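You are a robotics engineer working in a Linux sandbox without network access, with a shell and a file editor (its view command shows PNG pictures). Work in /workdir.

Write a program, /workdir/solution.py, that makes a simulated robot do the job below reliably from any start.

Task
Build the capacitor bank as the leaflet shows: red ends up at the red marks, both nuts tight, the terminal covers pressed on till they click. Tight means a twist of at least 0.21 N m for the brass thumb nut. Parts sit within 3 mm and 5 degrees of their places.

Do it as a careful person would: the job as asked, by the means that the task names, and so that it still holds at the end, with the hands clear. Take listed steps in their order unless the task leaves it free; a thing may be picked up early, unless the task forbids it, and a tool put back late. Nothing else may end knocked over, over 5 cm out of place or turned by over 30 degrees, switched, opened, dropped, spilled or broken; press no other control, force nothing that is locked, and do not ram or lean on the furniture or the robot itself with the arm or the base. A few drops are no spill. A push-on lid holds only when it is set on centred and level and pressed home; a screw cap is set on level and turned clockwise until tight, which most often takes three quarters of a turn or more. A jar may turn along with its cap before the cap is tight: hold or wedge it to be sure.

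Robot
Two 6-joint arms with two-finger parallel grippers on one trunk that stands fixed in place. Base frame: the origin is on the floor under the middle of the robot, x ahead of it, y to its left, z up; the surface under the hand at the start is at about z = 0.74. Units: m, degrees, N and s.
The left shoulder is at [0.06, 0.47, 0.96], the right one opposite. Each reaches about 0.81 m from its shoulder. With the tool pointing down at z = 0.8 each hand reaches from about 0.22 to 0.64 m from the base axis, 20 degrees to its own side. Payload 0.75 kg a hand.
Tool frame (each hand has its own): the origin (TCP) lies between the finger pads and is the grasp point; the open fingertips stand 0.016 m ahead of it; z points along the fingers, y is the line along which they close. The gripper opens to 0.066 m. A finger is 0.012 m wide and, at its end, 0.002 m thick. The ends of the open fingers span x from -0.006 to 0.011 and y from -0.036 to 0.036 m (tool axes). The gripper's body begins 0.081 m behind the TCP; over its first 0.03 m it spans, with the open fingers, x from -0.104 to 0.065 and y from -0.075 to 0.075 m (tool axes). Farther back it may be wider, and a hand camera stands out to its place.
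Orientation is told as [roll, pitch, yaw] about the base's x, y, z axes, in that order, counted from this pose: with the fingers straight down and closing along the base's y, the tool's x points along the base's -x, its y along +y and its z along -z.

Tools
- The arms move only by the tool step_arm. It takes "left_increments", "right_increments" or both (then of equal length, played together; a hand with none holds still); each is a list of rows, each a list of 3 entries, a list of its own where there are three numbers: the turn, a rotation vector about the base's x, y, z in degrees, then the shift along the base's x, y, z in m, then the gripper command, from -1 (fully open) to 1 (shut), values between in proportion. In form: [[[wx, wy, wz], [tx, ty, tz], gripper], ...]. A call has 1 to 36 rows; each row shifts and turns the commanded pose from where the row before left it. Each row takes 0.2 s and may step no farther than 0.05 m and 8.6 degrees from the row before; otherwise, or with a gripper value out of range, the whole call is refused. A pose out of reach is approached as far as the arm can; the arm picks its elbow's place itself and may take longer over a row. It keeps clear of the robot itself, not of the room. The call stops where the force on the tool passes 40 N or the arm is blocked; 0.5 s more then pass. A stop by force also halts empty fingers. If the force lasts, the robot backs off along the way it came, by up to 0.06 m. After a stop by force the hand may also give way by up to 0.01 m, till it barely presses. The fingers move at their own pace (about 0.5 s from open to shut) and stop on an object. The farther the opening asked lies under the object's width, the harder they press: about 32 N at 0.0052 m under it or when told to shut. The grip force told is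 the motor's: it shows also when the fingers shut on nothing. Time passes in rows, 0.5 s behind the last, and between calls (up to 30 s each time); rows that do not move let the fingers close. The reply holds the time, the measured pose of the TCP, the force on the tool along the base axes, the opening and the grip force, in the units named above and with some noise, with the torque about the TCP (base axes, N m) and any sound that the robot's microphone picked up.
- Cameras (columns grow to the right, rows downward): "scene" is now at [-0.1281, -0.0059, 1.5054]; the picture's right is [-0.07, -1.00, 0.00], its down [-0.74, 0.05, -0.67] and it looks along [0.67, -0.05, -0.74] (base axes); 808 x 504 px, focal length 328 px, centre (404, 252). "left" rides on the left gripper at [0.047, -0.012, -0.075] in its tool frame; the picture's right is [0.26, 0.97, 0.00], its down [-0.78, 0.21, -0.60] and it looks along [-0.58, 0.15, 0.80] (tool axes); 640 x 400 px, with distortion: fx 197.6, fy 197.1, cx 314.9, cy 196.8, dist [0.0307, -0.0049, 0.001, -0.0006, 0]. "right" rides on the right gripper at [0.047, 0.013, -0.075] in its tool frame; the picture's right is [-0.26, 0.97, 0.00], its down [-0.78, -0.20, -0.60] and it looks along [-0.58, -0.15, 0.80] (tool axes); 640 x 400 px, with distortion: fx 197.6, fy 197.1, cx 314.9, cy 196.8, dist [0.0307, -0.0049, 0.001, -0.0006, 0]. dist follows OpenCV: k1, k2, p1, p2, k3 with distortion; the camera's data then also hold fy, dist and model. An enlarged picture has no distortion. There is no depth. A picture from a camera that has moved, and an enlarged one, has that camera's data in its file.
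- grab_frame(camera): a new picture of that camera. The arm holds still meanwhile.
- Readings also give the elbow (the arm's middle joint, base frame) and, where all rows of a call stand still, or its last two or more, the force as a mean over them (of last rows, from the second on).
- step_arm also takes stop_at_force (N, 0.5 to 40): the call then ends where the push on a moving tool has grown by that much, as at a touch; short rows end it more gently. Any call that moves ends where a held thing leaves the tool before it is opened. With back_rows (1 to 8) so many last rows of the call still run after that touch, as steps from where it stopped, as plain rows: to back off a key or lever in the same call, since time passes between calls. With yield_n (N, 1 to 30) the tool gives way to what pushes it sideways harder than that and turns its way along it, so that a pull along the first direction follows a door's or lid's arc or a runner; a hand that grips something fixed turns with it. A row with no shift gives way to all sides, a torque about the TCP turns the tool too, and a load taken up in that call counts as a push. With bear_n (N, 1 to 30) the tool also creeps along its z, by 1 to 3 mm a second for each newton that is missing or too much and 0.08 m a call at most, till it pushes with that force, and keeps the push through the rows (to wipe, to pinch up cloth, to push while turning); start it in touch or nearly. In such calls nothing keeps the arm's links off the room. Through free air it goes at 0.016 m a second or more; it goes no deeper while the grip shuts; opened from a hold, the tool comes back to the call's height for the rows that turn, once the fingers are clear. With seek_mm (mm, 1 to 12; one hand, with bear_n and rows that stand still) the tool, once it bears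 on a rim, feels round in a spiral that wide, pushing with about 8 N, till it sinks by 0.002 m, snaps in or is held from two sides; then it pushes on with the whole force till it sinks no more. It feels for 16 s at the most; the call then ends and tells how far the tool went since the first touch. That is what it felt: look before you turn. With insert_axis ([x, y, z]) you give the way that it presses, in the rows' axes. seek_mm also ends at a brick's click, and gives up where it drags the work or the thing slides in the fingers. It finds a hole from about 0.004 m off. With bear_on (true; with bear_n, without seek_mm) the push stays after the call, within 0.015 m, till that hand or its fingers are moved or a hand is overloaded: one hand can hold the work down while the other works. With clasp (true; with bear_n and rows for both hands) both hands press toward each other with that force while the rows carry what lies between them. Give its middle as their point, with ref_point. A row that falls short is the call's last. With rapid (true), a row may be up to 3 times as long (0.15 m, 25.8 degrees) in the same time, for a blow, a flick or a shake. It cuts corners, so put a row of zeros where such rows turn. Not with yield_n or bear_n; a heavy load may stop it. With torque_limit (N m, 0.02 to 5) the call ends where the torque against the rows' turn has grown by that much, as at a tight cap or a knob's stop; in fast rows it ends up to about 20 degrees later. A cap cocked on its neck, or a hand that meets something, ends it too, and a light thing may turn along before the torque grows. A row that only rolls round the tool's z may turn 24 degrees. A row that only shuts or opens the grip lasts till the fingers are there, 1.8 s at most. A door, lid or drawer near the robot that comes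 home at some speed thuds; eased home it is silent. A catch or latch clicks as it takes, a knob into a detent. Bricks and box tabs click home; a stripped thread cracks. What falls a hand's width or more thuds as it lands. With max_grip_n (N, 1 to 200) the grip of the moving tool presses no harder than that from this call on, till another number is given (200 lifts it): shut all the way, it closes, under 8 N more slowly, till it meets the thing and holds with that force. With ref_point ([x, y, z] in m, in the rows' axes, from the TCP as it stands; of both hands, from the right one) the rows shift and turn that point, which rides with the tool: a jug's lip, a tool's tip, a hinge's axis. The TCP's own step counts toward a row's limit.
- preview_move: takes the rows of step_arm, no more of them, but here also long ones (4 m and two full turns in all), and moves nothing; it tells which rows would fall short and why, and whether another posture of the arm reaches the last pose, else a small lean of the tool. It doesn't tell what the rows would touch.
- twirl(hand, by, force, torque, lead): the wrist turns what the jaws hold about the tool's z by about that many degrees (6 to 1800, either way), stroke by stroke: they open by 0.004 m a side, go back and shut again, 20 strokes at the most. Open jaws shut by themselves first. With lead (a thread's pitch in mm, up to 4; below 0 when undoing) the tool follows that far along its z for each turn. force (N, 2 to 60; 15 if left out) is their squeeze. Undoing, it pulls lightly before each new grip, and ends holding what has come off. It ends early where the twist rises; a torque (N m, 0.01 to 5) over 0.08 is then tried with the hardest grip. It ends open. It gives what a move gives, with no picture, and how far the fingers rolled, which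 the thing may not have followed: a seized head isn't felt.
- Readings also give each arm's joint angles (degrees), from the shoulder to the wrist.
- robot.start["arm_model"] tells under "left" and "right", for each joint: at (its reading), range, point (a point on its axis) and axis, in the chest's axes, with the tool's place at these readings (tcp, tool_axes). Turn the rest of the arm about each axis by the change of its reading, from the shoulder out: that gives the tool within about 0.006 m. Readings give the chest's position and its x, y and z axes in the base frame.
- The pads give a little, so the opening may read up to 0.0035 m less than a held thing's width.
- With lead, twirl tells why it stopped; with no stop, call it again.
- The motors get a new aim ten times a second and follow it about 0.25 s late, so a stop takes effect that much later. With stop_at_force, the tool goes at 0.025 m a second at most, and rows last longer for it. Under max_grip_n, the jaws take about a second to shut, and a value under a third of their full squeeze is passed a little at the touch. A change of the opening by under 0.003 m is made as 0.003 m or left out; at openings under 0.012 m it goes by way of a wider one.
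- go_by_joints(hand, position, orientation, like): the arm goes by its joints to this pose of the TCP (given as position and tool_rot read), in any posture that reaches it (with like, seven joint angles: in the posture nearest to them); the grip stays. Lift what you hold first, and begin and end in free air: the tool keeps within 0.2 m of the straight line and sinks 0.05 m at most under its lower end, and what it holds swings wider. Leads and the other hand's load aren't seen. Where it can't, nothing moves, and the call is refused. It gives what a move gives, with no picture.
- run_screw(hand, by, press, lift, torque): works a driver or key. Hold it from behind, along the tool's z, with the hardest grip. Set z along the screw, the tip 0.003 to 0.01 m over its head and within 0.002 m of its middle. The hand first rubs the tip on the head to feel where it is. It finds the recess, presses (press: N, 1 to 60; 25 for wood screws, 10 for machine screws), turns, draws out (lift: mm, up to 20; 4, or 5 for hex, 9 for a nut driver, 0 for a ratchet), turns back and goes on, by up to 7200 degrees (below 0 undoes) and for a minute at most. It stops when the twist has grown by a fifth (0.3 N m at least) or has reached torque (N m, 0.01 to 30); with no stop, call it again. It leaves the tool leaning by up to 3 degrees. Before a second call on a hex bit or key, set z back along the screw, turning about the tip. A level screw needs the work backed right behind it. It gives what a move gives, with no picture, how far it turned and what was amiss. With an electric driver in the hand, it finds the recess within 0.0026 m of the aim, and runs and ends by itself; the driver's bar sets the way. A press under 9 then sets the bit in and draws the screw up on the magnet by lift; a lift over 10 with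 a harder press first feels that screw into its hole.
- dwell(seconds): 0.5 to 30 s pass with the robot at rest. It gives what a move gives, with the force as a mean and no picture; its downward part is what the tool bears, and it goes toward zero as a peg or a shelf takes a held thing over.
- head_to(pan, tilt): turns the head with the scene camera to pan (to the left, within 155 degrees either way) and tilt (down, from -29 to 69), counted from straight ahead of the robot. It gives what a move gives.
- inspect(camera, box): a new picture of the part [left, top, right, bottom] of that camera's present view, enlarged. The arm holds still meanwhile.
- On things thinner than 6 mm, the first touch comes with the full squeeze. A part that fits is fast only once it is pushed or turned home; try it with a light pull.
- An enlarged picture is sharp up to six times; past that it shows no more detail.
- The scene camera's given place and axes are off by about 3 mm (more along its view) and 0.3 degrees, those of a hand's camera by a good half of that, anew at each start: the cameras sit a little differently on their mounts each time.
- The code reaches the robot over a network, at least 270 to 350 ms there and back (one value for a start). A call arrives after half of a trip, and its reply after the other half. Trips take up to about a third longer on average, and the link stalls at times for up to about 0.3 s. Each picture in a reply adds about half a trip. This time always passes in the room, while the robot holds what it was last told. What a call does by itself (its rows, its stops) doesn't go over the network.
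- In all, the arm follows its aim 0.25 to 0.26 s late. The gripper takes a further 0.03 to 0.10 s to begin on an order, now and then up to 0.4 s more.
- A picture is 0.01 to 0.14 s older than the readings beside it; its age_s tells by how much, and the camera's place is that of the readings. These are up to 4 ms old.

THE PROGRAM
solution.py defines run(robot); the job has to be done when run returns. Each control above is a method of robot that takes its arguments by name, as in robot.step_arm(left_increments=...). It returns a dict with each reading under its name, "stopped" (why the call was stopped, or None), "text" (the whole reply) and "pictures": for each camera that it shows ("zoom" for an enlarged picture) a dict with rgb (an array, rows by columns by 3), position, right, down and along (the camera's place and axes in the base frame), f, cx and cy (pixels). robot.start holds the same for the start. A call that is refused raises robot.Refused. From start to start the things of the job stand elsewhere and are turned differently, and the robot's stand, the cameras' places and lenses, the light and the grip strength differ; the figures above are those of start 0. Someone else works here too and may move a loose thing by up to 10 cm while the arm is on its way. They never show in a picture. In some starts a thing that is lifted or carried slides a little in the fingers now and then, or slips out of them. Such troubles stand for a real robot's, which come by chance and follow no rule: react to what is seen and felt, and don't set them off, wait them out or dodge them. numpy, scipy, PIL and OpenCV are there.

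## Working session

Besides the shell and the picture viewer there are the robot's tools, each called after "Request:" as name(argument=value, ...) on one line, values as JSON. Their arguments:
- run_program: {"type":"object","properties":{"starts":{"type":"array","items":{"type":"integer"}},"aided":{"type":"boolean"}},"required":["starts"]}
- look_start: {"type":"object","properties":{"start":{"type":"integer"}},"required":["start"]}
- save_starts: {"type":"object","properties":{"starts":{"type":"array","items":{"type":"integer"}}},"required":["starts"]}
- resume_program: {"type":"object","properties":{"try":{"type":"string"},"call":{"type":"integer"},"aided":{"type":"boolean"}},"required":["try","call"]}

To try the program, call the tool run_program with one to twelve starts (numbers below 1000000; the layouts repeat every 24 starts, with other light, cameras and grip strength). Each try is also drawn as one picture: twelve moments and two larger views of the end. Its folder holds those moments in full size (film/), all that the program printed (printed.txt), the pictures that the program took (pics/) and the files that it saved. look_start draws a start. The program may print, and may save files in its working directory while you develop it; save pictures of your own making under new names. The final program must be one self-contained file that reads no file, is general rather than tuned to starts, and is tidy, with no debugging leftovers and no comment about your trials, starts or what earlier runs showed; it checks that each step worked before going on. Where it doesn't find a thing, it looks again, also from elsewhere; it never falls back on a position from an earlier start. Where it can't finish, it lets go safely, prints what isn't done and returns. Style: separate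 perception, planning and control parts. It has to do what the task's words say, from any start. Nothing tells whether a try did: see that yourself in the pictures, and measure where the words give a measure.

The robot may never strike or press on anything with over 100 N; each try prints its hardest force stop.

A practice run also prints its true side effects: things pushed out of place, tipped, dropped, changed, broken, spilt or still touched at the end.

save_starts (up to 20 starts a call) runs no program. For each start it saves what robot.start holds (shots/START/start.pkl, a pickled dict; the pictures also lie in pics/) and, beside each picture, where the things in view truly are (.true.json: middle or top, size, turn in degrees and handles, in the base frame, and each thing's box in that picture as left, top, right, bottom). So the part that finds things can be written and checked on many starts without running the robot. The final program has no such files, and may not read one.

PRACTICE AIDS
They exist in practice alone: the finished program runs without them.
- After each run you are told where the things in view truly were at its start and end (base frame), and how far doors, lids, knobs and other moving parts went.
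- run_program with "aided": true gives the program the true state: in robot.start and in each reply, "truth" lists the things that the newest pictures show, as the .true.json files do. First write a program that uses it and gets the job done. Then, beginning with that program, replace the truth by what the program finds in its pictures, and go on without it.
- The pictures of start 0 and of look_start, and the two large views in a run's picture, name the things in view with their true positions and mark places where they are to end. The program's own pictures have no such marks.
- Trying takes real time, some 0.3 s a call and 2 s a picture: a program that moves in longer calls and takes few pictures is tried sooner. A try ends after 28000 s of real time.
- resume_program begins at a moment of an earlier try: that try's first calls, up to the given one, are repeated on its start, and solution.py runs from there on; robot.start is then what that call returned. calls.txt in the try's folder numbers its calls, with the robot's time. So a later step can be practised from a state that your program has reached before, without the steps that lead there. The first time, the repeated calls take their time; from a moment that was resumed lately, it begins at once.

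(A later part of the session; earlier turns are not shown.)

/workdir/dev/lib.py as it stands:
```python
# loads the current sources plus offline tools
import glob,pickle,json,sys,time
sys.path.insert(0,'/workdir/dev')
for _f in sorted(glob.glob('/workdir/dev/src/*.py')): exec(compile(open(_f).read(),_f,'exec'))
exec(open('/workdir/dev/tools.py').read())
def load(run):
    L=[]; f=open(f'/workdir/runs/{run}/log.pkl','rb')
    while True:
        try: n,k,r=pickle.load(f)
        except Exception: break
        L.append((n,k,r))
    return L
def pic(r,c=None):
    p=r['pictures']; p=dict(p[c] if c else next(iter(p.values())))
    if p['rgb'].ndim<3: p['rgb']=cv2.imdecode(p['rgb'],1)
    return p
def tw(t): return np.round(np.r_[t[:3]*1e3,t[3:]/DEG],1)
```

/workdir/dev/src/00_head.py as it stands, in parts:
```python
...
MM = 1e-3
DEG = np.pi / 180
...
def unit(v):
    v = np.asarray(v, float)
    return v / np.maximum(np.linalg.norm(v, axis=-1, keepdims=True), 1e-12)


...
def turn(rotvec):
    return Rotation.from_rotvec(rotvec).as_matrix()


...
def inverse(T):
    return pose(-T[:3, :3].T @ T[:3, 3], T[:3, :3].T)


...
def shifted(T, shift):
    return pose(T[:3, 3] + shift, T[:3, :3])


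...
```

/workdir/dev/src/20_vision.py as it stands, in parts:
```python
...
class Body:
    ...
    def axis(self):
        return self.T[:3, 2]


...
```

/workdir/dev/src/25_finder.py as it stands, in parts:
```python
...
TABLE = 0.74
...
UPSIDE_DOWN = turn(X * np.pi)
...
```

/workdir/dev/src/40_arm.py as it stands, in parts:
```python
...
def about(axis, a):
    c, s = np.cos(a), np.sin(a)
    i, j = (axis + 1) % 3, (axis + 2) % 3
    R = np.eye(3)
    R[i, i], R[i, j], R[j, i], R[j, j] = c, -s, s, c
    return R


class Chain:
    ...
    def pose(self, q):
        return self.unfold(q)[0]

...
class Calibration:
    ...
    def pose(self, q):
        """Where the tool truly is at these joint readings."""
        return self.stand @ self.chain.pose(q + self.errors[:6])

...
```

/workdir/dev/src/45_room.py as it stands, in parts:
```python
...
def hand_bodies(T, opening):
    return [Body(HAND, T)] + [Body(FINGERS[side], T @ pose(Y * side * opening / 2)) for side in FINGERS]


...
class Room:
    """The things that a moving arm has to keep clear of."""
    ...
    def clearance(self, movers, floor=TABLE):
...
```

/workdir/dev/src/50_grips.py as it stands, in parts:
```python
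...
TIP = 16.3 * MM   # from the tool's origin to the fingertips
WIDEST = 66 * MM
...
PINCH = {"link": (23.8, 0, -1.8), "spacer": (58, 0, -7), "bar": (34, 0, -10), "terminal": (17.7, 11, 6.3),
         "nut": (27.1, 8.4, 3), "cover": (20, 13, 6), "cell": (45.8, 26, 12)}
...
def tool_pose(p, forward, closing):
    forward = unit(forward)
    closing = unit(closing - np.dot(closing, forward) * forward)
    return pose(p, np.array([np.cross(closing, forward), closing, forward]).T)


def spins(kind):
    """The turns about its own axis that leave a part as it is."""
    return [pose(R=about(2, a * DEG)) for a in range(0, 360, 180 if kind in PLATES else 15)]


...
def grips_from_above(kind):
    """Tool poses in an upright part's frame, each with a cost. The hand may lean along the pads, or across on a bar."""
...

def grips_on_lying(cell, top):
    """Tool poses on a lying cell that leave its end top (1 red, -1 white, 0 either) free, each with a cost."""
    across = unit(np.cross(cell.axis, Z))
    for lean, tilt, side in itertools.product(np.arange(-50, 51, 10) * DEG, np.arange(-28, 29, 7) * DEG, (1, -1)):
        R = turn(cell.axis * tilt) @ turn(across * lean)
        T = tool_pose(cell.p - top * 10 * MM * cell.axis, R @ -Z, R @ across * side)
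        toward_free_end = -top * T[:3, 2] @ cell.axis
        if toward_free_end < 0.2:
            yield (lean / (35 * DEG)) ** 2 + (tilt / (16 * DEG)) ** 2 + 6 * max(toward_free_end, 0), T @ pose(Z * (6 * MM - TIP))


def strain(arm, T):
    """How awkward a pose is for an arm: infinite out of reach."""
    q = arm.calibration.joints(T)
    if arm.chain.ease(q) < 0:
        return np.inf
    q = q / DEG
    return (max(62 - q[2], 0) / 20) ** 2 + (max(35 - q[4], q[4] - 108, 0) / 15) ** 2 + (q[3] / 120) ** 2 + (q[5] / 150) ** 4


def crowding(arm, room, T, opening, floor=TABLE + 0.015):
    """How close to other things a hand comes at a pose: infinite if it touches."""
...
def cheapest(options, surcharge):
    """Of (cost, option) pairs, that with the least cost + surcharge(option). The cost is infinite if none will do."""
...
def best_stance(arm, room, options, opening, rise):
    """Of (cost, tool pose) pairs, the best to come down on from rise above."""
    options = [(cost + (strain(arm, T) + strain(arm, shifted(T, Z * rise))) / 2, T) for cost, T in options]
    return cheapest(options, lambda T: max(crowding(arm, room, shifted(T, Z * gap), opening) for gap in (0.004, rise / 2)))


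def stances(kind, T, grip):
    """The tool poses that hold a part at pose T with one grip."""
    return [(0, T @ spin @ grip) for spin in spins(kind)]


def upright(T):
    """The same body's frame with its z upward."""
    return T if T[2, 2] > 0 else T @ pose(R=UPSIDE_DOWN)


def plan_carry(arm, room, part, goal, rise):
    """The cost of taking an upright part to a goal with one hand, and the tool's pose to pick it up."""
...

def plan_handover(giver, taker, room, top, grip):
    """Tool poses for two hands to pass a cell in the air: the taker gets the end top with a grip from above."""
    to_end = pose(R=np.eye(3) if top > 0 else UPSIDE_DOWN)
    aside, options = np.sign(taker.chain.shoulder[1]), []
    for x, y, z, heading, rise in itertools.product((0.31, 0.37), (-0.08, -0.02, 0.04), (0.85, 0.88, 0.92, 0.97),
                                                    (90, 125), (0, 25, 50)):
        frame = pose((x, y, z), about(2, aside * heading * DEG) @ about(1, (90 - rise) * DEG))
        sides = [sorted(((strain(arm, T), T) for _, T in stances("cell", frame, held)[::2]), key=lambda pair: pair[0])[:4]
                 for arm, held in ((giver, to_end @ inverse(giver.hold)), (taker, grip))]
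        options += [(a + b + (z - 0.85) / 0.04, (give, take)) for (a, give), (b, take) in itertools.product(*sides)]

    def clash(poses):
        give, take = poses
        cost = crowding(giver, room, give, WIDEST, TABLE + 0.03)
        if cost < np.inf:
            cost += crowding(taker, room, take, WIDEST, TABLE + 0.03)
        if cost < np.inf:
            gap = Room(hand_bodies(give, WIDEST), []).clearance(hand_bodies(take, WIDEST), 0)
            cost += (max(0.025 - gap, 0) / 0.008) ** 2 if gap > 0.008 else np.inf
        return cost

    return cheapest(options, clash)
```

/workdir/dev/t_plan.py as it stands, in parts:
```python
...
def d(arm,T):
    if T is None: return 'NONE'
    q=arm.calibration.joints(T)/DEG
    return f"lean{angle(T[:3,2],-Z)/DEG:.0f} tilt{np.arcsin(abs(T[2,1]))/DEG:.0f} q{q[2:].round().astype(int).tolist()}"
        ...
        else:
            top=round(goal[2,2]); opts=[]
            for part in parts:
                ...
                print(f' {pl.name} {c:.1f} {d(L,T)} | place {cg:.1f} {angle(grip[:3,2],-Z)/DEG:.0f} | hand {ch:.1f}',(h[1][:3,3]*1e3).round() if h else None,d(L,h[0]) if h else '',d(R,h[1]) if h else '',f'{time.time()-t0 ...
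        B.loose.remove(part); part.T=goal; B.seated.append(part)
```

View /workdir/start0/pics/000_scene.png

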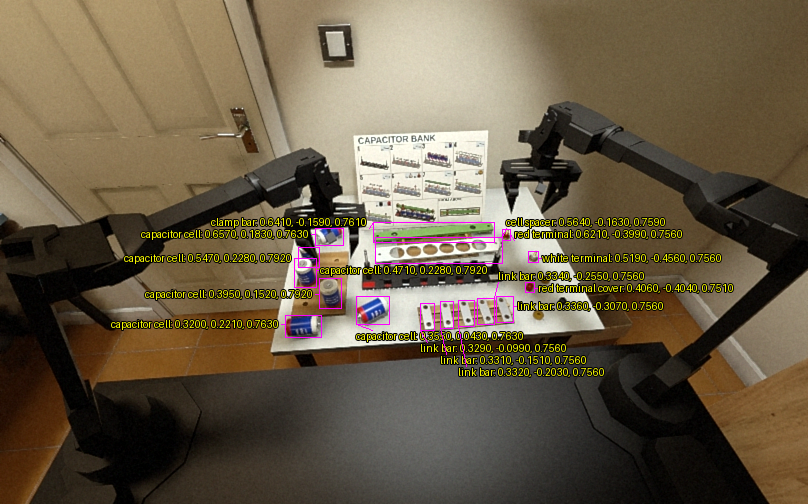

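```bash
cd /workdir/dev; ls ../runs/014_start1 | head -70; ls ../runs/014_start1/film; cat tools.py; python3 -c "
import json,glob
for f in sorted(glob.glob('/workdir/shots/1/pics/*scene*true.json')): 
    for x in json.load(open(f)) if isinstance(json.load(open(f)),list) else json.load(open(f))['things']: print(x)
" | cut -c1-260
```

```text
calls.txt
film
film.png
log.pkl
notes.txt
o0010_survey.jpg
o0012_bearings.jpg
o0014_bearings.jpg
o0016_bearings.jpg
o0018_bearings.jpg
o0021_bearings.jpg
o0023_bearings.jpg
o0026_bearings.jpg
o0028_bearings.jpg
o0030_bearings.jpg
o0032_bearings.jpg
o0035_bearings.jpg
o0037_bearings.jpg
o0039_bearings.jpg
o0045_bearings.jpg
o0048_bearings.jpg
o0049_sight.jpg
o0051_sight.jpg
o0060_sight.jpg
o0062_bearings.jpg
o0063_sight.jpg
o0065_bearings.jpg
o0066_sight.jpg
o0075_bearings.jpg
o0076_sight.jpg
o0080_bearings.jpg
o0081_sight.jpg
o0083_bearings.jpg
o0084_sight.jpg
o0086_sight.jpg
o0095_sight.jpg
o0097_bearings.jpg
o0098_sight.jpg
o0100_bearings.jpg
o0101_sight.jpg
o0115_bearings.jpg
o0116_sight.jpg
o0120_bearings.jpg
o0121_sight.jpg
o0123_bearings.jpg
o0124_sight.jpg
o0126_sight.jpg
o0132_sight.jpg
o0134_bearings.jpg
o0135_sight.jpg
o0137_bearings.jpg
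o0138_sight.jpg
o0145_bearings.jpg
o0146_sight.jpg
o0150_bearings.jpg
o0151_sight.jpg
pics
printed.txt
solution.py
state_121.pkl
state_151.pkl
state_46.pkl
state_81.pkl
00_0s.png
01_12s.png
02_46s.png
03_74s.png
04_88s.png
05_116s.png
06_131s.png
07_159s.png
08_184s.png
09_220s.png
10_248s.png
11_287s.png
import pickle, json, sys, glob, time
sys.path.insert(0,'/workdir/dev')
from plot import grid, panel
np.set_printoptions(precision=2,suppress=True,linewidth=200)
def load_log(run): return pickle.load(open(f'/workdir/runs/{run}/log.pkl','rb'))
def cam_pose(p): return pose(p['position'],Rotation.from_matrix(np.array([p['right'],p['down'],p['along']]).T).as_matrix())
def read_pose(r,h): return pose(r[h+'_position'],Rotation.from_euler('xyz',r[h+'_tool_rot'],degrees=True).as_matrix()@np.diag([-1.,1,-1]))
def draw(tr,k=1.0,label='',gamma=0.8,crop=False):
    v=tr.view; im=(255*np.clip(v.rgb,0,1)[:,:,::-1]**gamma).astype(np.uint8); o=np.zeros(2)
    if crop and len(tr.pixels):
        lo=tr.pixels.min(0)-15; hi=tr.pixels.max(0)+15; c=(lo+hi)/2; hw=max((hi-lo)[0],(hi-lo)[1]*1.6)/2; k=320/hw; o=c-[hw,hw/1.6]
    sz=(640,400) if crop else (int(im.shape[1]*k),int(im.shape[0]*k))
    im=cv2.warpAffine(im,np.array([[k,0,-o[0]*k],[0,k,-o[1]*k]]),sz,flags=cv2.INTER_CUBIC)
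    off,sure=tr.match(2.5)
    for p,n,a,s in zip(tr.pixels,tr.normal,off,sure):
        c=(0,255,0) if s>0.2 and abs(a)<1.2 else (255,0,255); q=(p-o)*k; t=n[::-1]*(1,-1)*1.5
        cv2.line(im,tuple(np.round((q-t)*8).astype(int)),tuple(np.round((q+t)*8).astype(int)),c,1,cv2.LINE_AA,3)
    cv2.putText(im,label,(5,im.shape[0]-8),0,0.55,(0,255,255),1,cv2.LINE_AA)
    return im
def truth(start):
    T={}
    for c in ['scene','left','right']:
        for x in json.load(open(f'/workdir/shots/{start}/pics/000_{c}.true.json'))['things']: T[(x['name'],tuple(x['centre']))]=x
    return list(T.values())
{'name': 'capacitor cell', 'centre': [0.312, 0.274, 0.763], 'size': [0.046, 0.046, 0.089], 'yaw': 149.0, 'tilt': 90, 'foot_top_z': [0.74, 0.786], 'box': [201, 312, 239, 352]}
{'name': 'capacitor cell', 'centre': [0.471, 0.228, 0.792], 'size': [0.046, 0.046, 0.089], 'yaw': 74.0, 'tilt': 180, 'foot_top_z': [0.747, 0.836], 'box': [222, 247, 252, 280]}
{'name': 'capacitor cell', 'centre': [0.384, 0.044, 0.763], 'size': [0.046, 0.046, 0.089], 'yaw': 109.0, 'tilt': 90, 'foot_top_z': [0.74, 0.786], 'box': [301, 270, 339, 294]}
{'name': 'capacitor cell', 'centre': [0.395, 0.152, 0.792], 'size': [0.046, 0.046, 0.089], 'yaw': 102.0, 'tilt': 180, 'foot_top_z': [0.747, 0.836], 'box': [256, 265, 285, 298]}
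{'name': 'capacitor cell', 'centre': [0.678, 0.145, 0.763], 'size': [0.046, 0.046, 0.089], 'yaw': -29.0, 'tilt': 90, 'foot_top_z': [0.74, 0.786]}
{'name': 'capacitor cell', 'centre': [0.547, 0.228, 0.792], 'size': [0.046, 0.046, 0.089], 'yaw': 130.0, 'tilt': 180, 'foot_top_z': [0.747, 0.836], 'box': [223, 224, 252, 255]}
{'name': 'link bar', 'centre': [0.329, -0.117, 0.756], 'size': [0.078, 0.024, 0.005], 'yaw': 5.0, 'tilt': 0, 'foot_top_z': [0.754, 0.759], 'box': [380, 273, 399, 301]}
{'name': 'link bar', 'centre': [0.333, -0.168, 0.756], 'size': [0.078, 0.024, 0.005], 'yaw': 2.0, 'tilt': 0, 'foot_top_z': [0.754, 0.759], 'box': [400, 267, 419, 295]}
{'name': 'link bar', 'centre': [0.337, -0.22, 0.756], 'size': [0.078, 0.024, 0.005], 'yaw': 4.0, 'tilt': 0, 'foot_top_z': [0.754, 0.759], 'box': [419, 261, 439, 288]}
{'name': 'link bar', 'centre': [0.341, -0.272, 0.756], 'size': [0.078, 0.024, 0.005], 'yaw': 6.0, 'tilt': 0, 'foot_top_z': [0.754, 0.759], 'box': [437, 256, 459, 282]}
{'name': 'link bar', 'centre': [0.344, -0.324, 0.756], 'size': [0.078, 0.024, 0.005], 'yaw': 3.0, 'tilt': 0, 'foot_top_z': [0.754, 0.759], 'box': [456, 250, 477, 276]}
{'name': 'cell spacer', 'centre': [0.565, -0.13, 0.759], 'size': [0.396, 0.058, 0.006], 'yaw': -93.0, 'tilt': 0, 'foot_top_z': [0.756, 0.762], 'box': [302, 199, 443, 236]}
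{'name': 'clamp bar', 'centre': [0.642, -0.134, 0.761], 'size': [0.396, 0.034, 0.01], 'yaw': -93.0, 'tilt': 0, 'foot_top_z': [0.756, 0.766], 'box': [309, 184, 434, 207]}
{'name': 'red terminal', 'centre': [0.665, -0.42, 0.756], 'size': [0.028, 0.028, 0.033], 'yaw': -38.0, 'tilt': 0, 'foot_top_z': [0.74, 0.773], 'box': [452, 177, 460, 184]}
{'name': 'white terminal', 'centre': [0.575, -0.433, 0.756], 'size': [0.028, 0.028, 0.033], 'yaw': 63.0, 'tilt': 0, 'foot_top_z': [0.74, 0.773], 'box': [466, 191, 475, 203]}
{'name': 'red terminal cover', 'centre': [0.505, -0.394, 0.751], 'size': [0.02, 0.02, 0.022], 'yaw': 80.0, 'tilt': 0, 'foot_top_z': [0.74, 0.762], 'box': [464, 211, 471, 221]}
```

```bash
cd /workdir/dev; python3 -c "
import cv2
im=cv2.imread('/workdir/runs/014_start1/o0010_survey.jpg'); print(im.shape); cv2.imwrite('/tmp/a.jpg',cv2.resize(im,None,fx=1400/im.shape[1],fy=1400/im.shape[1],interpolation=cv2.INTER_AREA))"; cat /workdir/runs/014_start1/printed.txt | head; python3 t_plan.py 0 5 11 2>&1 | tail -60
```

```text
(1008, 2396, 3)
start 0
 bottom link 1  3.2 lean15 tilt0 q[102, -21, 38, 72] -> 1.8 lean15 tilt0 q[53, 13, 59, -52] 0.4s
 bottom link 2  0.8 lean5 tilt0 q[101, 5, 50, 45] -> 0.5 lean5 tilt0 q[63, -4, 68, -47] 0.1s
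 bottom link 3  0.9 lean5 tilt0 q[110, 5, 45, 37] -> 0.6 lean5 tilt0 q[85, -5, 57, -55] 0.1s
 cell 1 0.0 lean0 tilt0 q[86, 0, 59, 0] | place 1.0 20 | hand 3.7 [354.  17. 921.] lean90 tilt75 q[78, -86, 95, 24] lean73 tilt30 q[112, -143, 35, -56] 2.2s
 cell 2 0.0 lean0 tilt0 q[117, 0, 39, -44] | place 0.3 10 | hand 3.0 [370.  22. 902.] lean56 tilt19 q[79, -59, 75, -85] lean36 tilt34 q[86, 23, 33, 71] 3.2s
 cell 3 0.0 lean0 tilt0 q[91, 0, 57, 4] | place 0.1 5 | hand 3.8 [370.  12. 920.] lean90 tilt60 q[116, -119, 74, 33] lean86 tilt30 q[102, 119, 62, 65] 1.7s
 cell 4 0.0 lean0 tilt0 q[70, 0, 62, 9] | place 0.0 0 | hand 2.3 [370.  22. 872.] lean56 tilt19 q[79, -60, 74, -82] lean40 tilt34 q[86, 45, 36, 48] 1.8s
 cell 5 0.0 lean0 tilt0 q[62, 0, 71, -6] | place 0.0 0 | hand 3.9 [370.  12. 920.] lean90 tilt60 q[116, -119, 74, 33] lean90 tilt30 q[103, 126, 66, 60] 1.6s
 cell 6 RELAY 101.0 [0.66 0.18 0.76] lean31 tilt7 q[56, -16, 38, 44]
 spacer         1.6 lean5 tilt0 q[44, 5, 72, -65] -> 0.0 lean5 tilt0 q[71, 4, 65, -54] 0.1s
 top link 1     0.4 lean5 tilt0 q[125, -6, 30, 41] -> 0.2 lean5 tilt0 q[54, 4, 75, -49] 0.1s
 top link 2     0.1 lean0 tilt0 q[127, 0, 33, 30] -> 0.0 lean0 tilt0 q[76, 0, 68, -55] 0.0s
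 red terminal   1.0 lean20 tilt0 q[82, 10, 35, -24] -> 0.1 lean20 tilt0 q[57, -2, 56, 5] 0.1s
 white terminal 0.0 lean0 tilt0 q[93, 0, 49, 4] -> 0.0 lean0 tilt0 q[89, 0, 63, 27] 0.1s
 clamp bar      2.7 lean22 tilt20 q[46, 1, 50, -67] -> 0.0 lean22 tilt20 q[92, -9, 39, -44] 0.2s
 red cover      1.5 lean20 tilt0 q[126, 40, 31, -110] -> 0.2 lean20 tilt0 q[55, -2, 59, 5] 0.4s
start 5
 bottom link 1  2.0 lean5 tilt0 q[92, 5, 54, 46] -> 1.3 lean5 tilt0 q[57, 4, 64, 138] 0.2s
 bottom link 2  0.8 lean5 tilt0 q[103, 5, 48, 44] -> 0.5 lean5 tilt0 q[77, -4, 62, -43] 0.1s
 bottom link 3  0.9 lean5 tilt0 q[112, 5, 44, 37] -> 0.6 lean5 tilt0 q[98, -5, 51, -51] 0.2s
 cell 1 0.0 lean0 tilt0 q[102, 0, 52, 1] | place 0.4 10 | hand 3.3 [370. -48. 880.] lean90 tilt75 q[105, -126, 70, 50] lean80 tilt0 q[112, 116, 63, 29] 1.6s
 cell 2 0.0 lean0 tilt0 q[74, 0, 60, 2] | place 0.1 5 | hand 2.2 [ 310. -106.  862.] lean38 tilt27 q[84, 41, 34, -19] lean63 tilt52 q[126, 101, 51, 96] 2.3s
 cell 3 0.0 lean0 tilt0 q[106, 0, 50, 4] | place 0.0 0 | hand 3.9 [370. -48. 920.] lean90 tilt60 q[107, -124, 68, 31] lean90 tilt0 q[113, 121, 72, 27] 1.6s
 cell 4 2.5 lean10 tilt0 q[41, 6, 68, -35] | place 0.0 0 | hand inf None   5.6s
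 cell 5 0.0 lean0 tilt0 q[83, 0, 61, -5] | place 0.0 0 | hand 4.1 [ 310. -108.  920.] lean90 tilt0 q[106, -136, 62, -24] lean90 tilt60 q[132, 121, 79, -42] 1.8s
 cell 6 6.0 lean30 tilt28 q[36, -19, 52, -31] | place 0.0 0 | hand inf None   5.7s
 spacer         0.5 lean0 tilt0 q[50, 0, 71, -54] -> 0.0 lean0 tilt0 q[80, 0, 63, -47] 0.1s
 top link 1     1.0 lean5 tilt0 q[126, -6, 29, -140] -> 0.1 lean5 tilt0 q[58, -3, 80, -41] 0.1s
 top link 2     1.2 lean5 tilt0 q[133, -6, 26, -145] -> 0.0 lean5 tilt0 q[85, -4, 67, -48] 0.1s
 red terminal   0.5 lean15 tilt0 q[90, 1, 35, -3] -> 0.0 lean15 tilt0 q[62, -2, 59, 9] 0.2s
 white terminal 0.0 lean0 tilt0 q[85, 0, 53, -3] -> 0.0 lean0 tilt0 q[101, 0, 58, -30] 0.1s
 clamp bar      1.6 lean18 tilt15 q[51, 1, 52, -60] -> 0.0 lean18 tilt15 q[98, -5, 40, -43] 0.2s
 red cover      1.8 lean25 tilt0 q[124, 47, 34, -119] -> 0.0 lean25 tilt0 q[75, -5, 44, 12] 1.2s
start 11
 bottom link 1  1.7 lean5 tilt0 q[88, 5, 56, 52] -> 1.1 lean5 tilt0 q[58, 4, 64, 131] 0.1s
 bottom link 2  0.8 lean5 tilt0 q[100, 5, 50, 51] -> 0.5 lean5 tilt0 q[75, -5, 62, -51] 0.1s
 bottom link 3  1.0 lean5 tilt0 q[110, 5, 45, 44] -> 0.6 lean5 tilt0 q[93, -6, 53, -60] 0.1s
 cell 1 0.0 lean0 tilt0 q[80, 0, 62, 0] | place 0.3 10 | hand 3.7 [ 370. -108.  920.] lean90 tilt60 q[96, -128, 61, 28] lean81 tilt30 q[117, 103, 71, 65] 1.9s
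 cell 2 0.0 lean0 tilt0 q[116, 0, 39, 17] | place 0.1 5 | hand 1.8 [370.  22. 872.] lean56 tilt19 q[79, -60, 74, 98] lean38 tilt34 q[87, 37, 32, 56] 1.7s
 cell 3 0.0 lean0 tilt0 q[77, 0, 63, -4] | place 0.0 0 | hand 3.8 [ 370. -108.  920.] lean90 tilt75 q[96, -128, 61, 43] lean90 tilt0 q[120, 115, 77, 25] 1.5s
 cell 4 0.0 lean0 tilt0 q[63, 0, 65, -38] | place 0.0 0 | hand 2.3 [370.  22. 872.] lean56 tilt19 q[79, -60, 74, -82] lean40 tilt34 q[86, 45, 36, 48] 1.6s
 cell 5 0.1 lean5 tilt0 q[59, 0, 67, 4] | place 0.0 0 | hand 3.9 [ 370. -108.  920.] lean86 tilt45 q[98, -130, 55, 14] lean90 tilt30 q[120, 115, 77, 55] 1.7s
 cell 6 RELAY inf [0.67 0.12 0.76] NONE
 spacer         1.6 lean5 tilt0 q[47, 5, 70, -64] -> 0.0 lean5 tilt0 q[81, 5, 60, -59] 0.1s
 top link 1     0.2 lean5 tilt0 q[125, -7, 31, 50] -> 0.0 lean5 tilt0 q[69, 4, 68, -53] 0.0s
 top link 2     0.1 lean0 tilt0 q[129, 0, 32, 38] -> 0.1 lean0 tilt0 q[85, 0, 64, -60] 0.0s
 red terminal   0.4 lean10 tilt0 q[67, 1, 52, -4] -> 0.1 lean10 tilt0 q[56, 0, 67, 1] 0.1s
 white terminal 0.0 lean0 tilt0 q[107, 0, 42, -7] -> 0.0 lean0 tilt0 q[95, 0, 61, 21] 0.1s
 clamp bar      2.5 lean22 tilt20 q[49, 1, 48, -67] -> 0.0 lean22 tilt20 q[100, -6, 35, -51] 0.3s
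 red cover      0.9 lean15 tilt0 q[136, -32, 29, 117] -> 0.0 lean15 tilt0 q[63, 0, 61, 1] 0.2s
```

View /tmp/a.jpg

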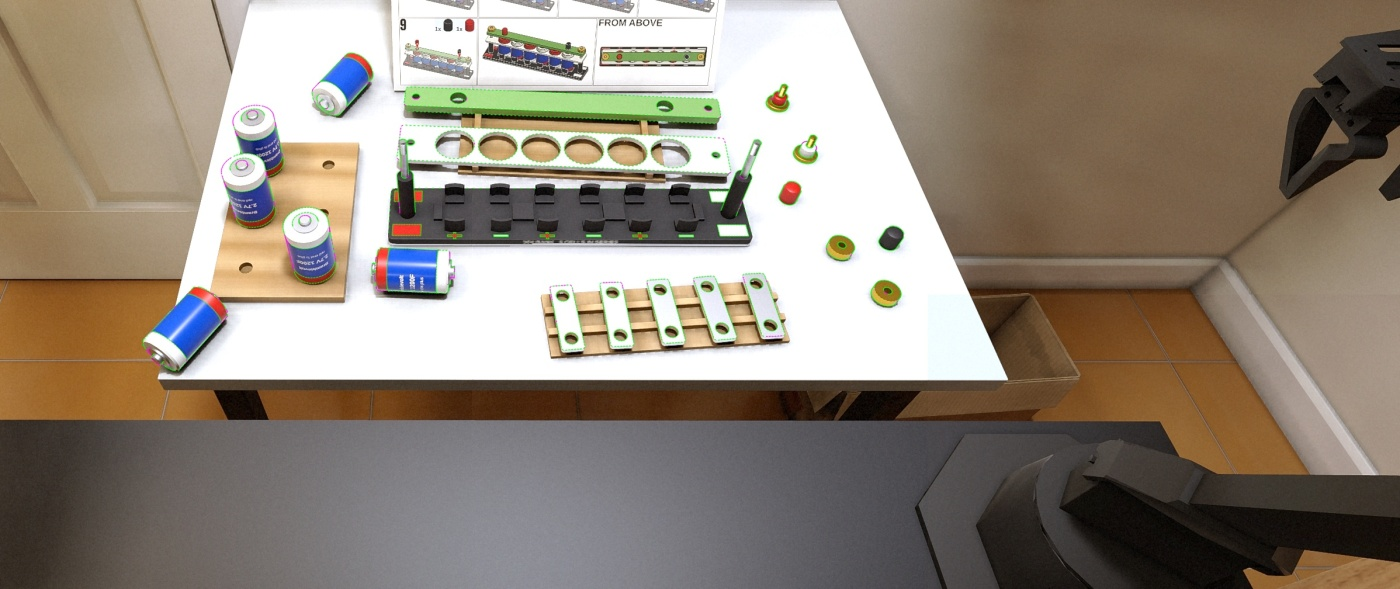

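```bash
cd /workdir/dev; python3 - <<'P'
import re
p='src/50_grips.py'; s=open(p).read()
a=s.index('def grips_on_lying'); b=s.index('def strain')
s=s[:a]+'''def end_frame(end):
    """A cell's frame turned so that its z points to an end (1 red, -1 white)."""
    return pose(R=np.eye(3) if end > 0 else UPSIDE_DOWN)


def grips_on_lying(cell, end):
    """Tool poses on a lying cell that leave one end free for the other hand, each with a cost."""
    way = end * cell.axis
    across = unit(np.cross(way, Z))
    for lean, tilt, side in itertools.product(np.arange(0, 51, 10) * DEG, np.arange(-36, 37, 6) * DEG, (1, -1)):
        R = turn(way * tilt) @ turn(across * lean)
        T = tool_pose(cell.p - 10 * MM * way, R @ -Z, R @ across * side)
        yield ((lean - 10 * DEG) / (35 * DEG)) ** 2 + (tilt / (16 * DEG)) ** 2, T @ pose(Z * (5.5 * MM - TIP))


def backed(T, distance, toward=None):
    """A tool pose drawn back between the pads: along the fingers, or as nearly toward a direction as may be."""
    way = -T[:3, 2] if toward is None else unit(toward - (toward @ T[:3, 1]) * T[:3, 1])
    return shifted(T, way * distance)


'''+s[b:]
s=s.replace('''    options = [(cost + (strain(arm, T) + strain(arm, shifted(T, Z * rise))) / 2, T) for cost, T in options]
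    return cheapest(options, lambda T: max(crowding(arm, room, shifted(T, Z * gap), opening) for gap in (0.004, rise / 2)))''',
'''    options = [(cost + (strain(arm, T) + strain(arm, shifted(T, Z * rise))) / 2, T) for cost, T in options]
    return cheapest(options, lambda T: max(crowding(arm, room, backed(T, gap, Z), opening) for gap in (0.004, rise / 2)))''')
s=s.replace('''    return T if T[2, 2] > 0 else T @ pose(R=UPSIDE_DOWN)''','''    return T @ end_frame(T[2, 2])''')
a=s.index('def plan_handover')
s=s[:a]+'''def plan_cell(arms, rooms, cell, goal):
    """The cost of bringing a cell to a goal, the hand to pick it up and that hand's pose."""
    left, right = arms
    top = np.sign(goal[2, 2])
    if abs(cell.axis[2]) > 0.7:
        flip = cell.axis[2] * top < 0
        options = [(extra, arm, plan_carry(arm, room, cell, None if flip or arm is left else upright(goal), 0.03))
                   for arm, room, extra in zip(arms, rooms, (0, 40) if flip else (60, 0))]
    else:
        options = [(extra, arm, best_stance(arm, room, grips_on_lying(cell, end * top), 0.06, 0.045))
                   for arm, room, end, extra in ((left, rooms[0], 1, 5), (left, rooms[0], -1, 17), (right, rooms[1], -1, 15))]
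    return min(((cost + extra, arm, tool) for extra, arm, (cost, tool) in options), key=lambda option: option[0])


def plan_handover(giver, taker, room, grip):
    """The cost of passing a cell in the air to a grip (in the cell's frame, at any spin), and both tools' poses."""
    grips = {giver: inverse(giver.hold), taker: grip}
    axial = max(grips, key=lambda arm: abs(grips[arm][2, 2]) + 0.1 * (arm.side == "right"))
    aside, to_end = np.sign(axial.chain.shoulder[1]), end_frame(-grips[axial][2, 2])
    around, gaps = spins("cell")[::2], []
    for spin in around:
        pairs = [(backed(grips[giver], a), backed(spin @ grip, b)) for a, b in ((0, 0), (0.03, 0), (0, 0.03))]
        gaps.append(min(Room(hand_bodies(give, WIDEST), []).clearance(hand_bodies(take, WIDEST), -1) for give, take in pairs))
    tight = np.where(np.array(gaps) > 0.006, (np.maximum(0.025 - np.array(gaps), 0) / 0.008) ** 2, np.inf)
    options, count = [], len(around)
    if tight.min() == np.inf:
        return np.inf, None
    for x, y, z, heading, rise in itertools.product((0.31, 0.37), (-0.08, -0.02, 0.04), (0.85, 0.88, 0.92, 0.97),
                                                    (90, 125), (0, 25, 50)):
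        frame = pose((x, y, z), about(2, aside * heading * DEG) @ about(1, (90 - rise) * DEG)) @ to_end
        gives, takes = ([frame @ spin @ held for spin in around] for held in grips.values())
        costs = np.add.outer([strain(giver, T) for T in gives], [strain(taker, T) for T in takes]) \\
            + tight[(np.arange(count) - np.arange(count)[:, None]) % count] + (z - 0.85) / 0.04
        options += [(costs.flat[k], (gives[k // count], takes[k % count])) for k in np.argsort(costs, None)[:10]]

    def surcharge(poses):
        cost = 0
        for arm, T in zip(grips, poses):
            cost += strain(arm, backed(T, 0.06)) / 2
            if cost < np.inf:
                cost += crowding(arm, room, T, WIDEST, TABLE + 0.03)
        return cost

    return cheapest(options, surcharge)


def passing_grips(taker, room, goal):
    """The grips, in a cell's frame, by which a hand may take it over on the way to its goal. The best come first."""
    top = np.sign(goal[2, 2])
    along = tool_pose(Z * (PINCH["cell"][2] * MM + TIP), -Z, X)
    if taker.side == "left":
        return [end_frame(-top) @ along] + [tool_pose(X * (TIP - 6 * MM), -X, Y * side) for side in (1, -1)]
    costs = [(cost + 1.5 * best_stance(taker, room, stances("cell", upright(goal), grip), 0.052, 0.03)[0], grip)
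             for cost, grip in grips_from_above("cell")]
    final = [grip for cost, grip in sorted(costs, key=lambda pair: pair[0])[:4] if cost < np.inf]
    return [end_frame(top) @ grip for grip in final] + [end_frame(-top) @ along]
'''
open(p,'w').write(s)

p='t_plan.py'; s=open(p).read()
a=s.index("            top=round(goal[2,2])"); b=s.index("        B.loose.remove(part)")
s=s[:a]+'''            (c,arm,T),part=min(((plan_cell((L,R),[B.room(a,[p]) for a in (L,R)],p,goal),p) for p in parts),key=lambda o:o[0][0])
            print(f' {pl.name} {c:.1f} {arm.side} {part.p} {d(arm,T)} {time.time()-t0:.1f}s')
            if T is not None:
                arm.hold=inverse(T)@part.T; room=Room([b for b in B.bodies if b is not part],B.walls); n=0
                while not (arm is R and -arm.hold[2,2]*goal[2,2]>0.7) and n<5:
                    other=L if arm is R else R; n+=1; t0=time.time()
                    for gi,grip in enumerate(passing_grips(other,room,goal)):
                        ch,h=plan_handover(arm,other,room,grip)
                        if h: break
                    if not h: print('   NO HANDOVER'); break
                    gap=Room(hand_bodies(h[0],WIDEST),[]).clearance(hand_bodies(h[1],WIDEST),0)
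                    print(f'     to {other.side} g{gi} {ch:.1f} gap {gap*1e3:.0f}',((h[0]@arm.hold)[:3,3]*1e3).round(),d(arm,h[0]),d(other,h[1]),f'{time.time()-t0:.1f}s')
                    other.hold=inverse(h[1])@h[0]@arm.hold; arm=other
'''+s[b:]
open(p,'w').write(s)
P
(python3 t_plan.py 0 5 > a.txt 2>&1 &  python3 t_plan.py 11 17 > b.txt 2>&1; wait); cat a.txt b.txt | grep -E "start|cell|to |NO|Error|line"
```

```text
start 0
 cell 1 0.0 left [0.47 0.23 0.79] lean0 tilt0 q[86, 0, 59, 0] 0.7s
     to right g0 4.1 gap 24 [310. -80. 880.] lean90 tilt75 q[105, -138, 66, 84] lean73 tilt30 q[124, 100, 65, 62] 2.0s
 cell 2 4.6 right [0.4  0.15 0.79] lean35 tilt0 q[36, -5, 45, 8] 0.7s
 cell 3 0.0 left [0.55 0.23 0.79] lean0 tilt0 q[62, 0, 71, -6] 0.6s
     to right g0 3.9 gap 29 [370. -20. 880.] lean90 tilt90 q[105, -126, 70, 65] lean85 tilt0 q[112, 120, 69, 26] 1.5s
 cell 4 5.0 left [0.32 0.22 0.76] lean10 tilt0 q[110, -8, 49, -34] 0.2s
     to right g0 1.2 gap 25 [370.  40. 850.] lean60 tilt0 q[110, -99, 44, -45] lean40 tilt40 q[86, 45, 36, 18] 0.6s
 cell 5 5.0 left [0.35 0.04 0.76] lean10 tilt0 q[89, -3, 42, 12] 0.2s
     to right g0 1.1 gap 29 [370.  40. 850.] lean65 tilt19 q[83, -70, 75, 107] lean40 tilt34 q[86, 45, 36, 48] 1.1s
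 cell 6 17.5 left [0.66 0.18 0.76] lean31 tilt6 q[59, -18, 37, 46] 0.1s
     to right g4 2.0 gap 30 [310. -80. 850.] lean60 tilt22 q[81, -76, 54, 90] lean65 tilt52 q[130, 111, 52, -32] 1.4s
     to left g1 2.2 gap 15 [370.  40. 850.] lean40 tilt34 q[86, 45, 36, 48] lean56 tilt19 q[78, -60, 74, -84] 0.2s
     to right g0 2.0 gap 16 [370.  40. 850.] lean56 tilt19 q[78, -60, 74, 96] lean40 tilt34 q[86, 45, 36, 48] 1.0s
start 5
 cell 1 0.0 left [0.41 0.24 0.79] lean0 tilt0 q[102, 0, 52, 1] 0.5s
     to right g0 4.2 gap 24 [370. -20. 880.] lean90 tilt75 q[105, -126, 70, 50] lean80 tilt0 q[112, 116, 63, 29] 1.8s
 cell 2 3.8 right [0.33 0.17 0.79] lean35 tilt0 q[43, 2, 41, -4] 0.5s
 cell 3 0.0 left [0.49 0.24 0.79] lean0 tilt0 q[83, 0, 61, -5] 0.4s
     to right g0 4.8 gap 24 [370. -20. 920.] lean90 tilt60 q[107, -124, 68, 31] lean90 tilt0 q[113, 121, 72, 27] 1.7s
 cell 4 5.0 left [0.31 0.01 0.76] lean10 tilt0 q[87, 0, 43, 2] 0.3s
     to right g0 1.4 gap 29 [310. -80. 850.] lean35 tilt0 q[82, -32, 34, 53] lean65 tilt65 q[130, 111, 52, -62] 0.7s
 cell 5 5.1 left [0.57 0.13 0.76] lean20 tilt0 q[65, 16, 48, -45] 0.3s
     to right g0 1.9 gap 29 [310.  40. 850.] lean75 tilt19 q[100, -86, 74, 123] lean40 tilt34 q[96, 48, 29, 48] 1.3s
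 cell 6 18.2 left [0.65 0.15 0.76] lean32 tilt12 q[53, 22, 40, -64] 0.1s
     to right g4 2.3 gap 27 [310.  40. 880.] lean88 tilt25 q[93, -88, 89, 116] lean40 tilt34 q[95, 43, 33, 54] 1.7s
     to left g1 2.6 gap 15 [310.  40. 850.] lean40 tilt34 q[96, 48, 29, 48] lean56 tilt19 q[93, -64, 67, -78] 0.3s
     to right g0 2.4 gap 16 [370. -20. 850.] lean50 tilt0 q[94, -74, 33, 102] lean40 tilt40 q[98, 52, 36, 6] 1.1s
start 11
 cell 1 0.0 left [0.4  0.1  0.79] lean0 tilt0 q[80, 0, 62, 0] 0.5s
     to right g0 3.7 gap 27 [370. -80. 880.] lean90 tilt90 q[94, -129, 64, 62] lean80 tilt0 q[120, 111, 68, 26] 1.5s
 cell 2 5.1 left [0.31 0.18 0.76] lean0 tilt0 q[116, 0, 39, 17] 0.4s
     to right g0 1.9 gap 17 [370.  40. 850.] lean56 tilt19 q[79, -60, 74, 98] lean38 tilt34 q[87, 37, 32, 56] 0.4s
 cell 3 0.0 left [0.47 0.18 0.79] lean0 tilt0 q[77, 0, 63, -4] 0.4s
     to right g0 4.7 gap 29 [370. -80. 920.] lean90 tilt75 q[96, -128, 61, 43] lean90 tilt0 q[120, 115, 77, 25] 1.7s
 cell 4 5.1 left [0.32 0.   0.76] lean0 tilt0 q[63, 0, 65, -38] 0.3s
     to right g0 2.3 gap 15 [370.  40. 850.] lean56 tilt19 q[79, -60, 74, -82] lean40 tilt34 q[86, 45, 36, 48] 0.6s
 cell 5 0.1 left [0.55 0.18 0.79] lean5 tilt0 q[59, 0, 67, 4] 0.2s
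     to right g0 4.8 gap 29 [370. -80. 920.] lean86 tilt45 q[98, -130, 55, 14] lean90 tilt30 q[120, 115, 77, 55] 2.7s
 cell 6 11.0 left [0.67 0.12 0.76] lean36 tilt36 q[44, -11, 36, -72] 0.1s
     to right g0 2.2 gap 15 [370.  40. 850.] lean54 tilt15 q[86, -62, 66, -80] lean40 tilt40 q[86, 45, 36, 18] 1.1s
start 17
 cell 1 0.0 left [0.47 0.23 0.79] lean0 tilt0 q[86, 0, 59, 1] 1.3s
     to right g0 4.1 gap 24 [310. -80. 880.] lean90 tilt75 q[105, -138, 66, 84] lean73 tilt30 q[124, 100, 65, 62] 1.9s
 cell 2 0.2 left [0.55 0.15 0.79] lean10 tilt0 q[61, 0, 61, 1] 0.9s
     to right g0 3.9 gap 27 [370. -80. 880.] lean80 tilt0 q[95, -121, 53, -35] lean90 tilt90 q[111, 104, 83, 117] 1.7s
 cell 3 0.0 left [0.4  0.15 0.79] lean0 tilt0 q[91, 0, 57, 5] 0.5s
     to right g0 3.9 gap 29 [370. -20. 880.] lean90 tilt90 q[105, -126, 70, 65] lean85 tilt0 q[112, 120, 69, 26] 1.6s
 cell 4 5.1 left [0.33 0.23 0.76] lean0 tilt0 q[120, 0, 37, 64] 0.5s
     to right g0 1.9 gap 17 [370.  40. 850.] lean56 tilt19 q[79, -60, 74, 98] lean40 tilt34 q[86, 45, 36, 48] 0.6s
 cell 5 0.0 left [0.55 0.23 0.79] lean0 tilt0 q[62, 0, 71, -6] 0.4s
     to right g0 4.8 gap 32 [370. -80. 920.] lean90 tilt30 q[96, -128, 61, -62] lean90 tilt60 q[120, 115, 77, -35] 2.3s
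 cell 6 17.2 left [0.62 0.16 0.76] lean20 tilt0 q[54, -6, 49, 17] 0.1s
     to right g4 1.5 gap 29 [370.  40. 850.] lean75 tilt19 q[86, -81, 78, 115] lean40 tilt34 q[86, 45, 36, 48] 1.0s
     to left g1 2.2 gap 15 [370.  40. 850.] lean40 tilt34 q[86, 45, 36, 48] lean56 tilt19 q[78, -60, 74, -84] 0.2s
     to right g0 2.0 gap 16 [370.  40. 850.] lean56 tilt19 q[78, -60, 74, 96] lean40 tilt34 q[86, 45, 36, 48] 1.1s
```

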